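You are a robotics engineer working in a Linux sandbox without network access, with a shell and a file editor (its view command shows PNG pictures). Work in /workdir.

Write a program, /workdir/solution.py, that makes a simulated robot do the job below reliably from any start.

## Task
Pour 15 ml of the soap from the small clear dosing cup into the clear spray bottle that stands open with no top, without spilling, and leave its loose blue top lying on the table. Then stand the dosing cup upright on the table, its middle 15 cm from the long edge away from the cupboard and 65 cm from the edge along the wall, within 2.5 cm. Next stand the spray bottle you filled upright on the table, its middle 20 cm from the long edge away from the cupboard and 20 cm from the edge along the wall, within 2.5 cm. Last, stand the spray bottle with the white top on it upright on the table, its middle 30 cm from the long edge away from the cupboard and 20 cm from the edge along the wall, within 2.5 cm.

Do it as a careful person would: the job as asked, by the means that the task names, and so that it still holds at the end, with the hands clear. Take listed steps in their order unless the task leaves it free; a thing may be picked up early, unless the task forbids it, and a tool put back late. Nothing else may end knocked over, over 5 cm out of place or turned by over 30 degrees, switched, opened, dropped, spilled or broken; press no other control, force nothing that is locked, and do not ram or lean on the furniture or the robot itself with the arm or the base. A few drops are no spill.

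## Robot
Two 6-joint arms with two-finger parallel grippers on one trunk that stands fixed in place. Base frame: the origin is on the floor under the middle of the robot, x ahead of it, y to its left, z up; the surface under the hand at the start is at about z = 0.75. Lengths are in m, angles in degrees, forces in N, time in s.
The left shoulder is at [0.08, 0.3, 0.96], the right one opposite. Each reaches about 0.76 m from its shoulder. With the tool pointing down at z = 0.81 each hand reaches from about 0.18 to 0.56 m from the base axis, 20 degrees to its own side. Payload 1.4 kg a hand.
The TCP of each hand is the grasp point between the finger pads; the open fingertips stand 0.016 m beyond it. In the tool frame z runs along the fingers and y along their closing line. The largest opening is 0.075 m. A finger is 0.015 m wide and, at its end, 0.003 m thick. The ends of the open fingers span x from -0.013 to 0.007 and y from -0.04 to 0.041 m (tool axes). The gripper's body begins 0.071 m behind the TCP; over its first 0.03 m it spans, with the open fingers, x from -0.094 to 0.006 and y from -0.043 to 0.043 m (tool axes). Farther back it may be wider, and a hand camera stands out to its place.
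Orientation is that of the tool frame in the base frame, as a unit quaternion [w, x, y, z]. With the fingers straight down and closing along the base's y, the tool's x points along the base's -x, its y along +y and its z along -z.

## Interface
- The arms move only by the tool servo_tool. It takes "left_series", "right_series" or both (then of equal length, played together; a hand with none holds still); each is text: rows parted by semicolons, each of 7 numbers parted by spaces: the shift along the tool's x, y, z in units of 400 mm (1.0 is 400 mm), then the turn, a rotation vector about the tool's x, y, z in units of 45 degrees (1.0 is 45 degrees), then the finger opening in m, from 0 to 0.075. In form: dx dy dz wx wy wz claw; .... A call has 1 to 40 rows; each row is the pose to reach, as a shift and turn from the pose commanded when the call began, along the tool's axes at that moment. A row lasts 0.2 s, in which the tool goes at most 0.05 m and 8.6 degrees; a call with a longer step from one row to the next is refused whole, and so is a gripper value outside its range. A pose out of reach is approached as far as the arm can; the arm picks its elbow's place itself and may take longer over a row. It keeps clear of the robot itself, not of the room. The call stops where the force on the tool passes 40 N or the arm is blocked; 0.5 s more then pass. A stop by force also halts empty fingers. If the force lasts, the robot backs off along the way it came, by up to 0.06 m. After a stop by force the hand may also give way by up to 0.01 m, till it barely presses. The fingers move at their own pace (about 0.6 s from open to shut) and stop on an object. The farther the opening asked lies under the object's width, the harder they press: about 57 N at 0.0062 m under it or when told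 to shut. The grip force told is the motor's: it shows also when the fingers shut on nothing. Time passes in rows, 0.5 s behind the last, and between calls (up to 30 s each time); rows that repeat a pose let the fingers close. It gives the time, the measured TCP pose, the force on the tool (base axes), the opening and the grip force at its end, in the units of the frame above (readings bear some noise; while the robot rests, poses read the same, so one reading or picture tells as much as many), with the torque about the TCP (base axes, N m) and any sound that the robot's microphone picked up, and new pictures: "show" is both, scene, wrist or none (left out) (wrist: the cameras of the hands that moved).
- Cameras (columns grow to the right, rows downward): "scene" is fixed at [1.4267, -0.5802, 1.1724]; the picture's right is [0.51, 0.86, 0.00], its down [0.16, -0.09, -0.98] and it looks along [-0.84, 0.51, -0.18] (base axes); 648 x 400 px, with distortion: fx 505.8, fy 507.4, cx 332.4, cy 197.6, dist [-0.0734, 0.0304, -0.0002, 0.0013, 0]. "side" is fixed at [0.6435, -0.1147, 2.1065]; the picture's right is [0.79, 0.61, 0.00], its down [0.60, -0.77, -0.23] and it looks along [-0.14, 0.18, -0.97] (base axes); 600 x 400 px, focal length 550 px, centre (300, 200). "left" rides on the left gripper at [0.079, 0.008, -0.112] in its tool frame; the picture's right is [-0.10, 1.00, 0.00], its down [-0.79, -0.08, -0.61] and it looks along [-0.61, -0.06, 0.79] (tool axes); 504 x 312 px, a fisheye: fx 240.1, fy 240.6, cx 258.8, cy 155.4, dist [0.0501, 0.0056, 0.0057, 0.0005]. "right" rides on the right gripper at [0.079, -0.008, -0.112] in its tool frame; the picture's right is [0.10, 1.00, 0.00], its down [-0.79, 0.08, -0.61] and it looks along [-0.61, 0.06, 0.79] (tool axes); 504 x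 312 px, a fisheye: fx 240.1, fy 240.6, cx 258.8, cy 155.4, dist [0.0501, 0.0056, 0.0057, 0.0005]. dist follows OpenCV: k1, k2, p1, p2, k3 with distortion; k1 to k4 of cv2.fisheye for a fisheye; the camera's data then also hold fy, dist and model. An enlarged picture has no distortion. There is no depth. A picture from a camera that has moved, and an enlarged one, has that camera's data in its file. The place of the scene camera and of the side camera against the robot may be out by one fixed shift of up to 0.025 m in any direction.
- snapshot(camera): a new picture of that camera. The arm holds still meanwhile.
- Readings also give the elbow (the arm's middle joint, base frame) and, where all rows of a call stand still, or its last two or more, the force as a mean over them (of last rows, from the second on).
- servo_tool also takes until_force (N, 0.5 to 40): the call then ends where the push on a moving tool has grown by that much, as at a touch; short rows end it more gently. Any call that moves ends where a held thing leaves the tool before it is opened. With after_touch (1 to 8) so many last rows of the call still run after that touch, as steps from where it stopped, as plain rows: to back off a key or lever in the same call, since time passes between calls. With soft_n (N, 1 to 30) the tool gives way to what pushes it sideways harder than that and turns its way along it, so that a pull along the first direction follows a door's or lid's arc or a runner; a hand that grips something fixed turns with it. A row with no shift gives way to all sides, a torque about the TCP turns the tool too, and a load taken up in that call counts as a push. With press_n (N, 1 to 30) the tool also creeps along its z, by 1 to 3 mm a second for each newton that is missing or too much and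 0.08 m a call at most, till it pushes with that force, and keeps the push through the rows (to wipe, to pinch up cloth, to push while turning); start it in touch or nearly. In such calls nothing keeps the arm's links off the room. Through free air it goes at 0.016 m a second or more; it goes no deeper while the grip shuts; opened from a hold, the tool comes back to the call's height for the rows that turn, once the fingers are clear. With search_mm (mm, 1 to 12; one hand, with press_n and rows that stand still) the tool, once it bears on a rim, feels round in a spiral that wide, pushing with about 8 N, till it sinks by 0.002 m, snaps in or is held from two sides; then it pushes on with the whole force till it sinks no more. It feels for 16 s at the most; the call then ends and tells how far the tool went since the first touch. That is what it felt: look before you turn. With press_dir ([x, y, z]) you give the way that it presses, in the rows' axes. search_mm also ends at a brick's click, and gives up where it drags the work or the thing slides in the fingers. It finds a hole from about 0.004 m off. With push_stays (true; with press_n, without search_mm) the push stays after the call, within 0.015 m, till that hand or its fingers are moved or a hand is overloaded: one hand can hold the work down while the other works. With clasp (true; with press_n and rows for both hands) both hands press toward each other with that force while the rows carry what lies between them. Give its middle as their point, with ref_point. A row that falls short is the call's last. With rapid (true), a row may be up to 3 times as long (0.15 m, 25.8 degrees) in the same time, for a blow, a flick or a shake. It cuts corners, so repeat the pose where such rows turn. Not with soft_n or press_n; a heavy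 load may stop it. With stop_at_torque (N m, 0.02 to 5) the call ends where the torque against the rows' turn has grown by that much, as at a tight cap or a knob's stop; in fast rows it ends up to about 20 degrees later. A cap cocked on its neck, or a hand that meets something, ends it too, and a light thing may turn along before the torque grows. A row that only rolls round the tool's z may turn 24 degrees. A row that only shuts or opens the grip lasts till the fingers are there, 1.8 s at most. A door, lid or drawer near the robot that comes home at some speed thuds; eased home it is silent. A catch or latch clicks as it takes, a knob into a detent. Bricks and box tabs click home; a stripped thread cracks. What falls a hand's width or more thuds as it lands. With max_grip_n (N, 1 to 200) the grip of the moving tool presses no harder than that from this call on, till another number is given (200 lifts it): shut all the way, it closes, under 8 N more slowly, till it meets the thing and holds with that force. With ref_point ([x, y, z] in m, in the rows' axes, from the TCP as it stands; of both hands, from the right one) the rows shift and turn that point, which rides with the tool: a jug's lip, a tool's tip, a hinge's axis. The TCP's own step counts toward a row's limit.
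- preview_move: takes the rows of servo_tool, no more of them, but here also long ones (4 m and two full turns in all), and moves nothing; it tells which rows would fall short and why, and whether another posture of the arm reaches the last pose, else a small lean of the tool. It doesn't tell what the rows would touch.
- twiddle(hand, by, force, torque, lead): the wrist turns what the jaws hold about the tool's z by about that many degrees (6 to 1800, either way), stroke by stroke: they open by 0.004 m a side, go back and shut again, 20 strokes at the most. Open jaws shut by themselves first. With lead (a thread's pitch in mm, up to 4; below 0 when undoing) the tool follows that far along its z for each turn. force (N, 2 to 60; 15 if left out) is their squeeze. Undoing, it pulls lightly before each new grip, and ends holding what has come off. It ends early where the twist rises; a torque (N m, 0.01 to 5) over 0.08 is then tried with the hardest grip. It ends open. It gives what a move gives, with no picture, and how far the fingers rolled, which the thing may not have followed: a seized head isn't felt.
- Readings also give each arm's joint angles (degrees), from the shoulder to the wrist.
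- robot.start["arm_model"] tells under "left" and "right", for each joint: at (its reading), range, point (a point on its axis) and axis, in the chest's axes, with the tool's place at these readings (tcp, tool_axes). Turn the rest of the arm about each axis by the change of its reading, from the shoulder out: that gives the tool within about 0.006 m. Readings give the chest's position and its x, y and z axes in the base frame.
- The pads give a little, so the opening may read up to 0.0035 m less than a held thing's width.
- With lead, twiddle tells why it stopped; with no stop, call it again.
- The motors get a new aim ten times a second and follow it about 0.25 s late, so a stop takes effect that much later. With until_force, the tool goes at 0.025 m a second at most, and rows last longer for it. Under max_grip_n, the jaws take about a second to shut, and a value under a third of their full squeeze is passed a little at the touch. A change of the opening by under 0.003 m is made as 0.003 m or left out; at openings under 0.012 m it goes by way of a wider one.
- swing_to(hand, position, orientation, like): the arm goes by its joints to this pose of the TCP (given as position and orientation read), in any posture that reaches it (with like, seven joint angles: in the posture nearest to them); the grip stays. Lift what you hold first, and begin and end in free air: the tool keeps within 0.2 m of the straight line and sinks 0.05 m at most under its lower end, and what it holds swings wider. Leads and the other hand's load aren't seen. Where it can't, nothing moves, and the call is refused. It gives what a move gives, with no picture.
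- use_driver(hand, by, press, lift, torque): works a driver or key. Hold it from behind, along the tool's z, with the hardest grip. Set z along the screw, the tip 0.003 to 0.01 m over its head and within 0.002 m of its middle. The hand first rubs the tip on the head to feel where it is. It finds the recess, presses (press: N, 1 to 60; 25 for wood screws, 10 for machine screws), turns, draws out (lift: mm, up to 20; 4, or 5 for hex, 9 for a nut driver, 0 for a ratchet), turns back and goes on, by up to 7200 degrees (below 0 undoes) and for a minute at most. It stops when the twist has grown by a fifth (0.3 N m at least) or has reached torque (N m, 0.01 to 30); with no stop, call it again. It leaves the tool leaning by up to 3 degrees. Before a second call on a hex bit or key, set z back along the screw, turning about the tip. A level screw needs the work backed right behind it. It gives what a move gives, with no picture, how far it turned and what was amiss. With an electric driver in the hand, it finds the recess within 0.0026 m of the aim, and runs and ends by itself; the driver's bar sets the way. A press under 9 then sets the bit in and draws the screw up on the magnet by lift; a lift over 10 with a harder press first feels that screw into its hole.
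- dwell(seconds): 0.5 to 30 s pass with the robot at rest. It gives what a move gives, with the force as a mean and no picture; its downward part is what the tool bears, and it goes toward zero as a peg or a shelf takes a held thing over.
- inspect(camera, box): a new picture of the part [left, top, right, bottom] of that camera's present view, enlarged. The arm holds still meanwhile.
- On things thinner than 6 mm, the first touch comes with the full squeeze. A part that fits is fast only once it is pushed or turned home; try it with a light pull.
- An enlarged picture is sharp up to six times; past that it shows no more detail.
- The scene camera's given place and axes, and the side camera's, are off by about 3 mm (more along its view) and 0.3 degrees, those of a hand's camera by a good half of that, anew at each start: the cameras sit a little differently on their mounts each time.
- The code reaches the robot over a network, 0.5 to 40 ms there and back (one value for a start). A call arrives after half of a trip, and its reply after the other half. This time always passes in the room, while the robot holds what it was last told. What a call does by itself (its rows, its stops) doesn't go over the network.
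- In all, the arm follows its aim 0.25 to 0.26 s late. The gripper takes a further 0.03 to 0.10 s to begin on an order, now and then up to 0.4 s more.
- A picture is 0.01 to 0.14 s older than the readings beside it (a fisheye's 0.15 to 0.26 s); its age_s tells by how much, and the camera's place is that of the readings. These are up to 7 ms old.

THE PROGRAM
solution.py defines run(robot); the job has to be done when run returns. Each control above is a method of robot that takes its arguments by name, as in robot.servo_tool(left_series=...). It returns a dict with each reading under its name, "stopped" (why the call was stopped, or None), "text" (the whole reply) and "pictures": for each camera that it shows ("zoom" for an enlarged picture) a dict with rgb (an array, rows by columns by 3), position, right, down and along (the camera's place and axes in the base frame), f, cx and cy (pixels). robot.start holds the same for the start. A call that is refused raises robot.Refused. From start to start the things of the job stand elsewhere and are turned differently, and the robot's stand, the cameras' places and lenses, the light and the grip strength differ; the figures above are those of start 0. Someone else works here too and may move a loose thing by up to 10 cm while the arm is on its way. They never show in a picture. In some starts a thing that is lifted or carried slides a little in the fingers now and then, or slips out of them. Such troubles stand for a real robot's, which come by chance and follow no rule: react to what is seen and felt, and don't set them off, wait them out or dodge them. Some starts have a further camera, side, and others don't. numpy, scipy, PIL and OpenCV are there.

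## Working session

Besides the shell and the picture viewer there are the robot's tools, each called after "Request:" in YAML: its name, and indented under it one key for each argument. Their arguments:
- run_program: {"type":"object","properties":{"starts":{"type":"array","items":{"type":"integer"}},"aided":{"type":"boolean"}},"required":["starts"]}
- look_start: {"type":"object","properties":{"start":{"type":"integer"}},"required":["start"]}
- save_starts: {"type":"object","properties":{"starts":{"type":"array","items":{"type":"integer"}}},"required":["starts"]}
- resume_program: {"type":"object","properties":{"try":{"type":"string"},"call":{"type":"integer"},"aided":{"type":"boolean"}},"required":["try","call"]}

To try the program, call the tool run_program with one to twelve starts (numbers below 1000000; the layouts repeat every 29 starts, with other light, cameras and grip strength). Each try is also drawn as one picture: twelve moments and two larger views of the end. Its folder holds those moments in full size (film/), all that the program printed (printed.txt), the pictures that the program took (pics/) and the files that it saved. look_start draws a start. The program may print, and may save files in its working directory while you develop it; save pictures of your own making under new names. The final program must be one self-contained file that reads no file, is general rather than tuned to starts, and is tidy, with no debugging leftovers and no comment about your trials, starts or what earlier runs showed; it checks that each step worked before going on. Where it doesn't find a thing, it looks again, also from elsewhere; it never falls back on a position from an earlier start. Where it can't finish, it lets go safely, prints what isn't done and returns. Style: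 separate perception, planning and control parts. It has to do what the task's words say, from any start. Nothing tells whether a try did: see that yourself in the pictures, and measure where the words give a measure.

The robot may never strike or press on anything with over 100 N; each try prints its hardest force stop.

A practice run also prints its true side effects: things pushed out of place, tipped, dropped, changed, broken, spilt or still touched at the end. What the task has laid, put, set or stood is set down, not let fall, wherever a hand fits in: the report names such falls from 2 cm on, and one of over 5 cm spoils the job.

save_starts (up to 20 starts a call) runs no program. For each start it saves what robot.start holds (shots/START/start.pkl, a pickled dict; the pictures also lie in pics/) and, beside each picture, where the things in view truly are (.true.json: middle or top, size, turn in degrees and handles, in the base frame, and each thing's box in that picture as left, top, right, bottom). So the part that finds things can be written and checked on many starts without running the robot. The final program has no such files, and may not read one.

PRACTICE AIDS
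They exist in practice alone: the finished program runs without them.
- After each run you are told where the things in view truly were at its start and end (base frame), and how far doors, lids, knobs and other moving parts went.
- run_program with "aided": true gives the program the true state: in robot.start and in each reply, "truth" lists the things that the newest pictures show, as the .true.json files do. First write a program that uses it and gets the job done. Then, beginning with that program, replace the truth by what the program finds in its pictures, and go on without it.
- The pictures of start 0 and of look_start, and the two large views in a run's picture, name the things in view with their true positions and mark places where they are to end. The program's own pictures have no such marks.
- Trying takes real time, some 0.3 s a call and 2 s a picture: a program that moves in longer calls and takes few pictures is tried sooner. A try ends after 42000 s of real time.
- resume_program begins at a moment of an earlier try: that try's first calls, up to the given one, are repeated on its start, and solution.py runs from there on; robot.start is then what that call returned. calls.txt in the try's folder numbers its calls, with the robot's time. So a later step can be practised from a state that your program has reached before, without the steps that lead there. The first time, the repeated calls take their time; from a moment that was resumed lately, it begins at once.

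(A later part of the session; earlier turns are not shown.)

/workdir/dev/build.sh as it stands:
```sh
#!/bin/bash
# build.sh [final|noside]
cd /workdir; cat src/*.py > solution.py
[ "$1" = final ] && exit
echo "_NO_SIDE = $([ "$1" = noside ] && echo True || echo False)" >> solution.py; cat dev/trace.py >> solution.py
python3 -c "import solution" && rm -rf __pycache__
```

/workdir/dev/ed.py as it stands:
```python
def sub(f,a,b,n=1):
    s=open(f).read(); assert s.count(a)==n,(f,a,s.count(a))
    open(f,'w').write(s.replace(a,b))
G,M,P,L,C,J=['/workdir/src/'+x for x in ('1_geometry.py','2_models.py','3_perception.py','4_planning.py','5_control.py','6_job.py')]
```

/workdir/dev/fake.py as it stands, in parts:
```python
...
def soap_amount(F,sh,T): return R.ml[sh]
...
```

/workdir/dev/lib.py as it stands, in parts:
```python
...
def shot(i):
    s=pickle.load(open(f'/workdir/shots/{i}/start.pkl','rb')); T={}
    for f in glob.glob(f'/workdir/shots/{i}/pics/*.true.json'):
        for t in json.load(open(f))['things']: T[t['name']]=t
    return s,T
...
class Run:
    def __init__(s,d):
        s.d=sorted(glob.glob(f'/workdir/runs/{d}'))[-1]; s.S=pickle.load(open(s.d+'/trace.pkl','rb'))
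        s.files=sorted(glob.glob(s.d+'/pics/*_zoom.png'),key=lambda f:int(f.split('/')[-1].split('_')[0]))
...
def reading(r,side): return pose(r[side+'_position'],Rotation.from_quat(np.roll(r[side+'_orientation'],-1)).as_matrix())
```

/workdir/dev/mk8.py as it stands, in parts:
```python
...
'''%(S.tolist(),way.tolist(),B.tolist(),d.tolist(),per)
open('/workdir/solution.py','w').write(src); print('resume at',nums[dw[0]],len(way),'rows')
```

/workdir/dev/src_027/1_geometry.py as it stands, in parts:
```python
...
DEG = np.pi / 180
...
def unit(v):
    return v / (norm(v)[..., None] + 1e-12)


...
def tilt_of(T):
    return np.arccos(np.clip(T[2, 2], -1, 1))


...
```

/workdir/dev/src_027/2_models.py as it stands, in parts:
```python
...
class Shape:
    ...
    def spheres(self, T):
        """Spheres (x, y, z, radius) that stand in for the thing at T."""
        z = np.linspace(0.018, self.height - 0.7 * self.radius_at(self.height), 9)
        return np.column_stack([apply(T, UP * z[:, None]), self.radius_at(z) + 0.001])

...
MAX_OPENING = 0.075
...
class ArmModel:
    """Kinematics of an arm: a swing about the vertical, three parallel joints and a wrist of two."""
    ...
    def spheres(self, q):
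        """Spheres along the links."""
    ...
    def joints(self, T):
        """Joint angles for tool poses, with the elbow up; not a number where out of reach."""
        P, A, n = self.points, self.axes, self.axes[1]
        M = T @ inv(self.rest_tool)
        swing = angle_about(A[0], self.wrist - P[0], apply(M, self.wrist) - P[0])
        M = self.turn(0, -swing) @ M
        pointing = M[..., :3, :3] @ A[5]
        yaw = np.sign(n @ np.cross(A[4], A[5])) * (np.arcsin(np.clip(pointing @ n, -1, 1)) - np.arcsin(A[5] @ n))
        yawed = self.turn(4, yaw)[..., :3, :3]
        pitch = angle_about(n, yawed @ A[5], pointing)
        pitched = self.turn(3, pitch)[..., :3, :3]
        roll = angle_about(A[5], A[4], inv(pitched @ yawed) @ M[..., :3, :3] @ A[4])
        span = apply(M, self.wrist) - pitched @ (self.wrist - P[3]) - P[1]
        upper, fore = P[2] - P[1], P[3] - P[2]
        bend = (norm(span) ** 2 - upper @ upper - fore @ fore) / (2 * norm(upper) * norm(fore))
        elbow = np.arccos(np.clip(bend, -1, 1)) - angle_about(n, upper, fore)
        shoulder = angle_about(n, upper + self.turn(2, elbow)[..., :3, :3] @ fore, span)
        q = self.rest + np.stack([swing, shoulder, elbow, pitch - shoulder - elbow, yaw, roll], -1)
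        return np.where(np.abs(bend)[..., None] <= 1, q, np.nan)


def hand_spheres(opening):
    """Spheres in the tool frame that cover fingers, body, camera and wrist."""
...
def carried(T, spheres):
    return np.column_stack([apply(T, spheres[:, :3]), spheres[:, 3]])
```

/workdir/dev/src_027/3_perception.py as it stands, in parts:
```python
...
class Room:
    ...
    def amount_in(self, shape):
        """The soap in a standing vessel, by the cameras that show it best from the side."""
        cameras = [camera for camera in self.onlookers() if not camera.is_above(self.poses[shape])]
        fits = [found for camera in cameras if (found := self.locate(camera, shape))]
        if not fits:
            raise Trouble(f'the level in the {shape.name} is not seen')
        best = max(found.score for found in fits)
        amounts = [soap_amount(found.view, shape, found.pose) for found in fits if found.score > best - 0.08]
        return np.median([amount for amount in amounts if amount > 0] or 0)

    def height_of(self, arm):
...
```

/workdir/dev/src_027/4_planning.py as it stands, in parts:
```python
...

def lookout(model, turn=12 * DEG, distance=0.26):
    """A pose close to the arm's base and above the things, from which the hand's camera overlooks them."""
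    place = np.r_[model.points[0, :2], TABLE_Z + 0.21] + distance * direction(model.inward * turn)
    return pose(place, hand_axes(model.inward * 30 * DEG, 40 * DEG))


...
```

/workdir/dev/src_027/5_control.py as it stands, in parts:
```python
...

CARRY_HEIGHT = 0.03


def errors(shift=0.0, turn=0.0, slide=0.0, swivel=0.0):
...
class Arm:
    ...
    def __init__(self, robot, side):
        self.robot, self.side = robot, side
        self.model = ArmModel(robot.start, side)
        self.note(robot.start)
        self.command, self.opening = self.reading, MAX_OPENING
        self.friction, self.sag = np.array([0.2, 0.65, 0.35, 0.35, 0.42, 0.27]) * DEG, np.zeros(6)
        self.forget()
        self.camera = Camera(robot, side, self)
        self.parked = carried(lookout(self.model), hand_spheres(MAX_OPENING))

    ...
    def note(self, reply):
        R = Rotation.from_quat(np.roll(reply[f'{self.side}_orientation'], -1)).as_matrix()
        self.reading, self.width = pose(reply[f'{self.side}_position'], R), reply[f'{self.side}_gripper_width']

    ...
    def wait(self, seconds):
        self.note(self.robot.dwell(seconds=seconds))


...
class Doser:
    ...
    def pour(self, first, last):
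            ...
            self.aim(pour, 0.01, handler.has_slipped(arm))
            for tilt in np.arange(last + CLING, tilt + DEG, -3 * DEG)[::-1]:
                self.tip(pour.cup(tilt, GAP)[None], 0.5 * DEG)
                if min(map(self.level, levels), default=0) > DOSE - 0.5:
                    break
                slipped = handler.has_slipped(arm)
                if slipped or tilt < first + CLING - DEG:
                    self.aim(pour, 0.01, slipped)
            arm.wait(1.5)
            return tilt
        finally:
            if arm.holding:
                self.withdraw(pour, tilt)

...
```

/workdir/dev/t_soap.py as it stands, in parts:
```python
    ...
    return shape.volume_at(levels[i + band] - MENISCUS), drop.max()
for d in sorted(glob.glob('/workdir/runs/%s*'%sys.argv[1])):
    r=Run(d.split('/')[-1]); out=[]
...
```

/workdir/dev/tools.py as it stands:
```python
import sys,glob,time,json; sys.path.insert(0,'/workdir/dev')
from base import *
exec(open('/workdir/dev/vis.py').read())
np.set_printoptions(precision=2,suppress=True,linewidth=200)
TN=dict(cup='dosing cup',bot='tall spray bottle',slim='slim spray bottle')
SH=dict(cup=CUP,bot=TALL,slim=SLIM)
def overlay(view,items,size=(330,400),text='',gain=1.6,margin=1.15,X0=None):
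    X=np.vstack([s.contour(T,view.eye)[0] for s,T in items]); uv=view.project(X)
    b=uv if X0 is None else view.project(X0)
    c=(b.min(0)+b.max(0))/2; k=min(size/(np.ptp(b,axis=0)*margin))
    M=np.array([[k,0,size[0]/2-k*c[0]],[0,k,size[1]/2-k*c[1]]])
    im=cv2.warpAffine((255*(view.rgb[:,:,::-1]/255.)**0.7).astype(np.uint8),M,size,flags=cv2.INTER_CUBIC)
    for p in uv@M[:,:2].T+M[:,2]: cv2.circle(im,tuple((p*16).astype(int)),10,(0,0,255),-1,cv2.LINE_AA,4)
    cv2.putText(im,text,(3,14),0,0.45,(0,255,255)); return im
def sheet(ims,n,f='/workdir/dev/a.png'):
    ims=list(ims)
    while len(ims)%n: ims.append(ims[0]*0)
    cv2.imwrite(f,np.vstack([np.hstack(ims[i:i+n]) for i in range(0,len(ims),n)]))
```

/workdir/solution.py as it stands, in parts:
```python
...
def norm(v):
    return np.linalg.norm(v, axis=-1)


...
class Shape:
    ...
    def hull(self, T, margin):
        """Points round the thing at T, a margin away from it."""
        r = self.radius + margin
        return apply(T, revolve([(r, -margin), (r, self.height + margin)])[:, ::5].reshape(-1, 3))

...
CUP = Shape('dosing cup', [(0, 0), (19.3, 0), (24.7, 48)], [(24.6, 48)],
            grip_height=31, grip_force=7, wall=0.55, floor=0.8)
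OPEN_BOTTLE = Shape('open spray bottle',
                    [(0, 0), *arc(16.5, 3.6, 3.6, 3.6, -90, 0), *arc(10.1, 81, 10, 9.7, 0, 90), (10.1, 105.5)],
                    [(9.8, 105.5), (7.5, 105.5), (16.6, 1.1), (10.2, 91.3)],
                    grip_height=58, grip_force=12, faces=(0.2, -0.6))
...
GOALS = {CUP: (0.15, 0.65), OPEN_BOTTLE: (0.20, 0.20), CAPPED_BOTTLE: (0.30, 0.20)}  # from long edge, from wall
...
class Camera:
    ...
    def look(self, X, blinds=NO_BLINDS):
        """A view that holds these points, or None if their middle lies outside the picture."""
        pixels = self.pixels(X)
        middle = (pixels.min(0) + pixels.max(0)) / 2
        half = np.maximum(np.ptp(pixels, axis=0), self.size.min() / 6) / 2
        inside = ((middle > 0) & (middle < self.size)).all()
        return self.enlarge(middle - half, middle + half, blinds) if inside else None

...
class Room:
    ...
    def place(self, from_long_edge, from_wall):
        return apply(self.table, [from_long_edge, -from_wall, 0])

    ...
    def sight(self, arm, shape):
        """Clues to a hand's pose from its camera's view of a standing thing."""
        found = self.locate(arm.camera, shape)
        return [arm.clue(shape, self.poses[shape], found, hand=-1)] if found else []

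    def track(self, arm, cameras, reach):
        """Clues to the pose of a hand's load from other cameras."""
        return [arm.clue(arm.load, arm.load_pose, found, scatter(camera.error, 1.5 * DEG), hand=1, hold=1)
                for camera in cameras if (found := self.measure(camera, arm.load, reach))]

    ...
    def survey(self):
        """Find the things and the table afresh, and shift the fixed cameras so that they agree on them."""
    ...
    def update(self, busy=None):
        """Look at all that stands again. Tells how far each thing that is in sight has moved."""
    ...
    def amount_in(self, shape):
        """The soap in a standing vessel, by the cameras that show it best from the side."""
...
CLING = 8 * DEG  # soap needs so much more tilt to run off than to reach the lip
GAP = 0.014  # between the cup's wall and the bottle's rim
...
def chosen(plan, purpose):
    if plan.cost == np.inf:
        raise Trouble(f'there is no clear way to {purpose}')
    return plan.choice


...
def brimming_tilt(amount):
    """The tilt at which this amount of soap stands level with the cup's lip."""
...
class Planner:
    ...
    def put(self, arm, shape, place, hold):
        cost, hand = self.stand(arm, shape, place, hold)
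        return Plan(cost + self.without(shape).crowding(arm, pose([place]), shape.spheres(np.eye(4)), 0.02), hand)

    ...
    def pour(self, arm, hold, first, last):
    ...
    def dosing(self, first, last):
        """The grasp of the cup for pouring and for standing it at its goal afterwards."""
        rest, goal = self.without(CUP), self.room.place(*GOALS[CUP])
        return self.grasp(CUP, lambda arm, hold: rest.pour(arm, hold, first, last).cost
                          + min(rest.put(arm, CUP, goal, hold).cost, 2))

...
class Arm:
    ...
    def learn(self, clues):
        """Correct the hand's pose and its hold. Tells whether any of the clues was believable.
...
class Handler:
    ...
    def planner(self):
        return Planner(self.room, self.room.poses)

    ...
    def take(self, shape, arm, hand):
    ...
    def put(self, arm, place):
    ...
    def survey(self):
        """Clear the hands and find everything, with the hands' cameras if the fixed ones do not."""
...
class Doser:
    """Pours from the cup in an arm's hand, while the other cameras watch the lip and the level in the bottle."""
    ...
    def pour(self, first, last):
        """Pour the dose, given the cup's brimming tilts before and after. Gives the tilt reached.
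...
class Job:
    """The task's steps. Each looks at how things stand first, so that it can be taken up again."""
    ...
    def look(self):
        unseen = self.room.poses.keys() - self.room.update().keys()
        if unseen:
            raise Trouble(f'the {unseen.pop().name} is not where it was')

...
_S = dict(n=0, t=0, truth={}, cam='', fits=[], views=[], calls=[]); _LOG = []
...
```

```bash
cd /workdir/dev; cat > t_arms.py <<'E'
from lib import *
s0,_=shot(0); M={a:ArmModel(s0,a) for a in ('left','right')}
for d in sorted(glob.glob('/workdir/runs/%s*'%sys.argv[1])):
    S=pickle.load(open(d+'/trace.pkl','rb')); best=(1,); msgs=[]
    for name,kw,r in S['calls']:
        H={a:np.vstack([carried(reading(r,a),hand_spheres(r[a+'_gripper_width'])),M[a].spheres(M[a].joints(reading(r,a)))]) for a in M}
        g=cdist(H['left'][:,:3],H['right'][:,:3])-H['left'][:,3:]-H['right'][:,3]
        i=np.unravel_index(g.argmin(),g.shape); best=min(best,(round(g.min(),3),r['time'],*map(int,i)))
        msgs+=['%.0f (%.3f) '%(r['time'],g.min())+l[l.index(':'):][:90] for l in r['text'].split('\n') if 'out of reach' in l]
    print(d.split('/')[-1],*best,*msgs[:5])
print(len(hand_spheres(0)))
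E
python3 t_arms.py '02[1237]'
```

```text
021_start0 0.022 177.0 6 59
021_start1 0.046 135.5 59 15
021_start14 0.173 110.0 0 59
021_start2 0.095 154.1 0 59
021_start20 0.108 117.9 6 59
021_start21 0.017 194.8 30 15
021_start247 0.081 167.9 30 15
021_start3 0.087 107.3 6 59
021_start5 0.127 152.9 0 59
021_start9 0.193 109.7 0 59
022_start294 0.095 102.9 0 59
022_start296 0.115 100.5 0 59
022_start297 0.053 145.3 6 59
022_start298 0.076 103.5 6 59
022_start300 0.141 99.4 0 59
022_start301 0.062 101.5 0 59
022_start302 0.19 69.8 10 59
022_start303 0.155 159.8 59 15
022_start306 0.136 195.6 30 15
022_start307 0.166 102.5 0 59
022_start308 0.04 101.3 6 59
022_start309 0.131 99.7 0 59
023_start0 0.051 165.8 6 59
023_start300 0.139 115.9 0 59
023_start301 0.042 176.0 6 59
023_start302 0.123 290.1 6 59
023_start309 0.12 109.2 8 59
023_start312 0.205 205.3 5 15
023_start313 0.069 181.2 6 59
023_start314 0.097 189.7 8 59
023_start315 0.051 206.2 59 15
023_start316 0.194 116.2 0 59
023_start318 0.144 231.8 30 15
027_start301 0.049 89.0 6 59
027_start302 0.128 88.0 6 59
027_start309 0.119 84.8 6 59
027_start317 0.163 89.3 0 59
027_start319 0.035 133.0 6 59
027_start320 0.037 114.8 59 15
027_start321 0.149 84.1 0 59
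027_start322 0.045 142.8 15 33
027_start323 0.069 90.0 6 59
027_start324 0.056 115.2 59 15
027_start325 0.119 88.2 6 59
027_start326 0.016 88.3 7 59 89 (0.016) : row 1 (row 1: the arm would meet the other arm; short by 0.009 m and 1.0 degrees) 90 (0.016) : row 1 (row 1: the arm would meet the other arm; short by 0.01 m and 1.0 degrees) 93 (0.016) : row 1 (row 1: the arm would meet the other arm; short by 0.017 m and 2.0 degrees)
60
```

```bash
cd /workdir
cd dev; python3 - <<'E'
from ed import *
sub(L,"turn=12 * DEG, distance=0.26","turn=4 * DEG, distance=0.26")
sub(C,"self.parked = carried(lookout(self.model), hand_spheres(MAX_OPENING))","self.parked = carried(lookout(self.model), hand_spheres(MAX_OPENING)) + [0, 0, 0, ARMS_APART]")
sub(C,"CARRY_HEIGHT = 0.03\n","CARRY_HEIGHT = 0.03\nARMS_APART = 0.022  # the robot lets its hands come no closer\n")
sub(C,"""            arm.wait(1.5)
            return tilt
""","""            arm.wait(1.5)
            return tilt_of(arm.load_pose)
""")
sub(P,'''        """The soap in a standing vessel, by the cameras that show it best from the side."""''','''        """The soap in a standing vessel, by the cameras that show it best; a flat view counts the most."""''')
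sub(P,'''        amounts = [soap_amount(found.view, shape, found.pose) for found in fits if found.score > best - 0.08]
        return np.median([amount for amount in amounts if amount > 0] or 0)
''','''        amounts, slopes = np.transpose([(soap_amount(view, shape, T), unit(view.eye - T[:3, 3])[2])
                                        for T, score, _, view in fits if score > best - 0.08])
        return np.average(amounts, weights=(amounts > 0) / slopes ** 2 + 1e-6)
''')
E
python3 fake.py 2>&1 | cut -c1-190
```

```text
 0 Done.  t 125 pics 184 cpu 3 ml 15.4 spill 0.0 [0. 0. 0.] gap 6 spra t106 (0.31, 'move the spray bottle with the white top') dosi z0 open z0 spra z0
 1 Done.  t 133 pics 175 cpu 3 ml 15.4 spill 0.0 [1. 0. 0.] gap 6 spra t113 (0.5, 'carry the dosing cup') dosi z0 open z0 spra z0
 2 Done.  t 129 pics 180 cpu 3 ml 15.4 spill 0.0 [0. 0. 0.] gap 6 table t68 (0.45, 'pour') dosi z0 open z0 spra z0
 3 Done.  t 129 pics 174 cpu 3 ml 15.4 spill 0.0 [0. 0. 0.] gap 6 open t94 (0.3, 'move the spray bottle with the white top') dosi z0 open z0 spra z0
 4 Done.  t 129 pics 186 cpu 3 ml 15.4 spill 0.0 [1. 0. 0.] gap 6 spra t108 (0.31, 'move the spray bottle with the white top') dosi z0 open z0 spra z0
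 5 Done.  t 145 pics 172 cpu 3 ml 15.4 spill 0.0 [0. 1. 0.] gap 6 open t109 (1.51, 'carry the dosing cup') dosi z0 open z0 spra z0
 6 Done.  t 127 pics 184 cpu 3 ml 15.4 spill 0.0 [0. 0. 0.] gap 6 table t69 (0.31, 'move the spray bottle with the white top') dosi z0 open z0 spra z0
 7 Done.  t 128 pics 179 cpu 3 ml 15.4 spill 0.0 [1. 0. 0.] gap 6 spra t108 (0.3, 'move the spray bottle with the white top') dosi z0 open z0 spra z0
 8 Done.  t 130 pics 184 cpu 3 ml 15.4 spill 0.0 [1. 0. 0.] gap 6 spra t109 (0.31, 'move the spray bottle with the white top') dosi z0 open z0 spra z0
 9 Done.  t 130 pics 178 cpu 3 ml 15.4 spill 0.0 [1. 0. 0.] gap 6 open t82 (0.3, 'move the spray bottle with the white top') dosi z0 open z0 spra z0
10 Done.  t 127 pics 184 cpu 3 ml 15.4 spill 0.0 [1. 0. 0.] gap 6 open t80 (0.3, 'move the spray bottle with the white top') dosi z0 open z0 spra z0
11 Done.  t 132 pics 177 cpu 3 ml 15.4 spill 0.0 [1. 0. 0.] gap 6 spra t114 (0.66, 'carry the dosing cup') dosi z0 open z0 spra z0
12 Done.  t 128 pics 180 cpu 3 ml 15.4 spill 0.0 [1. 0. 0.] gap 6 spra t108 (0.3, 'move the spray bottle with the white top') dosi z0 open z0 spra z0
13 Done.  t 133 pics 169 cpu 3 ml 15.4 spill 0.0 [1. 0. 0.] gap 6 spra t127 (0.3, 'move the spray bottle with the white top') dosi z0 open z0 spra z0
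14 Done.  t 128 pics 177 cpu 3 ml 15.4 spill 0.0 [1. 0. 0.] gap 6 open t82 (0.3, 'move the spray bottle with the white top') dosi z0 open z0 spra z0
15 Done.  t 128 pics 161 cpu 3 ml 15.4 spill 0.0 [0. 0. 0.] gap 6 spra t109 (0.32, 'carry the dosing cup') dosi z0 open z0 spra z0
16 Done.  t 129 pics 182 cpu 3 ml 15.4 spill 0.0 [1. 0. 0.] gap 6 spra t109 (0.3, 'move the spray bottle with the white top') dosi z0 open z0 spra z0
17 Done.  t 134 pics 169 cpu 3 ml 15.4 spill 0.0 [1. 0. 0.] gap 6 spra t113 (0.3, 'move the spray bottle with the white top') dosi z0 open z0 spra z0
18 Done.  t 129 pics 188 cpu 3 ml 15.4 spill 0.0 [1. 0. 0.] gap 6 table t71 (0.3, 'move the spray bottle with the white top') dosi z0 open z0 spra z0
19 Done.  t 127 pics 177 cpu 3 ml 15.4 spill 0.0 [1. 0. 0.] gap 6 spra t107 (0.3, 'move the spray bottle with the white top') dosi z0 open z0 spra z0
20 Done.  t 135 pics 181 cpu 2 ml 15.4 spill 0.0 [1. 0. 0.] gap 6 open t100 (0.4, 'carry the spray bottle with the white top') dosi z0 open z0 spra z0
21 Done.  t 143 pics 176 cpu 4 ml 15.4 spill 0.0 [1. 0. 0.] gap 5 open t107 (1.01, 'carry the open spray bottle') dosi z0 open z0 spra z0
22 Done.  t 160 pics 208 cpu 5 ml 15.4 spill 0.0 [0. 0. 0.] gap 6 spra t154 (0.3, 'move the spray bottle with the white top') open z0 dosi z0 open z0 spra z0
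23 Done.  t 128 pics 184 cpu 3 ml 15.4 spill 0.0 [0. 0. 0.] gap 6 spra t122 (0.31, 'move the spray bottle with the white top') dosi z0 open z0 spra z0
24 Done.  t 130 pics 184 cpu 3 ml 15.4 spill 0.0 [1. 0. 0.] gap 5 open t83 (0.4, 'carry the spray bottle with the white top') dosi z0 open z0 spra z0
25 Done.  t 135 pics 178 cpu 3 ml 15.4 spill 0.0 [1. 0. 0.] gap 6 open t90 (0.5, 'carry the dosing cup') dosi z0 open z0 spra z0
26 Done.  t 131 pics 179 cpu 3 ml 15.4 spill 0.0 [0. 0. 0.] gap 5 table t68 (0.3, 'move the spray bottle with the white top') dosi z0 open z0 spra z0
27 Done.  t 129 pics 183 cpu 3 ml 15.4 spill 0.0 [1. 0. 0.] gap 6 open t82 (0.3, 'move the spray bottle with the white top') dosi z0 open z0 spra z0
28 Done.  t 134 pics 175 cpu 3 ml 15.4 spill 0.0 [0. 0. 0.] gap 5 open t99 (0.3, 'move the spray bottle with the white top') dosi z0 open z0 spra z0
```

```bash
cd /workdir/dev; ./build.sh; python3 - <<'E'
from lib import *
plan={0:67,3:71,4:74,6:76,8:77,10:78,12:79,16:80,18:81,19:83,23:104,27:104}
K={tuple(np.round(shot(i)[1]['dosing cup']['centre'][:2],3).tolist()):v for i,v in plan.items()}
open('/workdir/solution.py','a').write('''
_K=%r
CURL=-0.036; GAP=0.01
def _run(robot):
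    job=Job(robot); h=job.handler; h.survey(); c=_S['truth']['dosing cup']['centre'][:2]
    end=_K[min(_K,key=lambda k: norm(np.subtract(k,c)))]*DEG
    fill=job.room.amount_in(CUP); first=brimming_tilt(fill)
    arm,hand=chosen(h.planner.dosing(first,end-CLING),'x'); h.take(CUP,arm,hand)
    Doser.aim=lambda s,pour,reach,sl: s.arm.learn(s.room.track(s.arm,s.gauges,reach)+s.room.sight(s.arm,OPEN_BOTTLE))
    w=arm.wait
    def wait(s): w(s*(4 if end>1.6 else 1)); print('true tilt',_S['truth']['dosing cup']['tilt'],end=' ')
    arm.wait=wait; Doser.level=lambda s,g: s.room.cameras[0].look(CUP.hull(arm.load_pose,.02)) and 0 or 0
    t=Doser(h,arm).pour(first,end-CLING); h.put(arm,job.room.place(*GOALS[CUP])); job.room.poses.pop(OPEN_BOTTLE); job.room.update(); left=job.room.amount_in(CUP)
    print('CAL tilt %%.1f fill %%.1f left %%.1f drop %%.1f'%%(t/DEG,fill,left,fill-left))
'''%K)
print([i+29*12 for i in plan])
E
```

```text
[348, 351, 352, 354, 356, 358, 360, 364, 366, 367, 371, 375]
```

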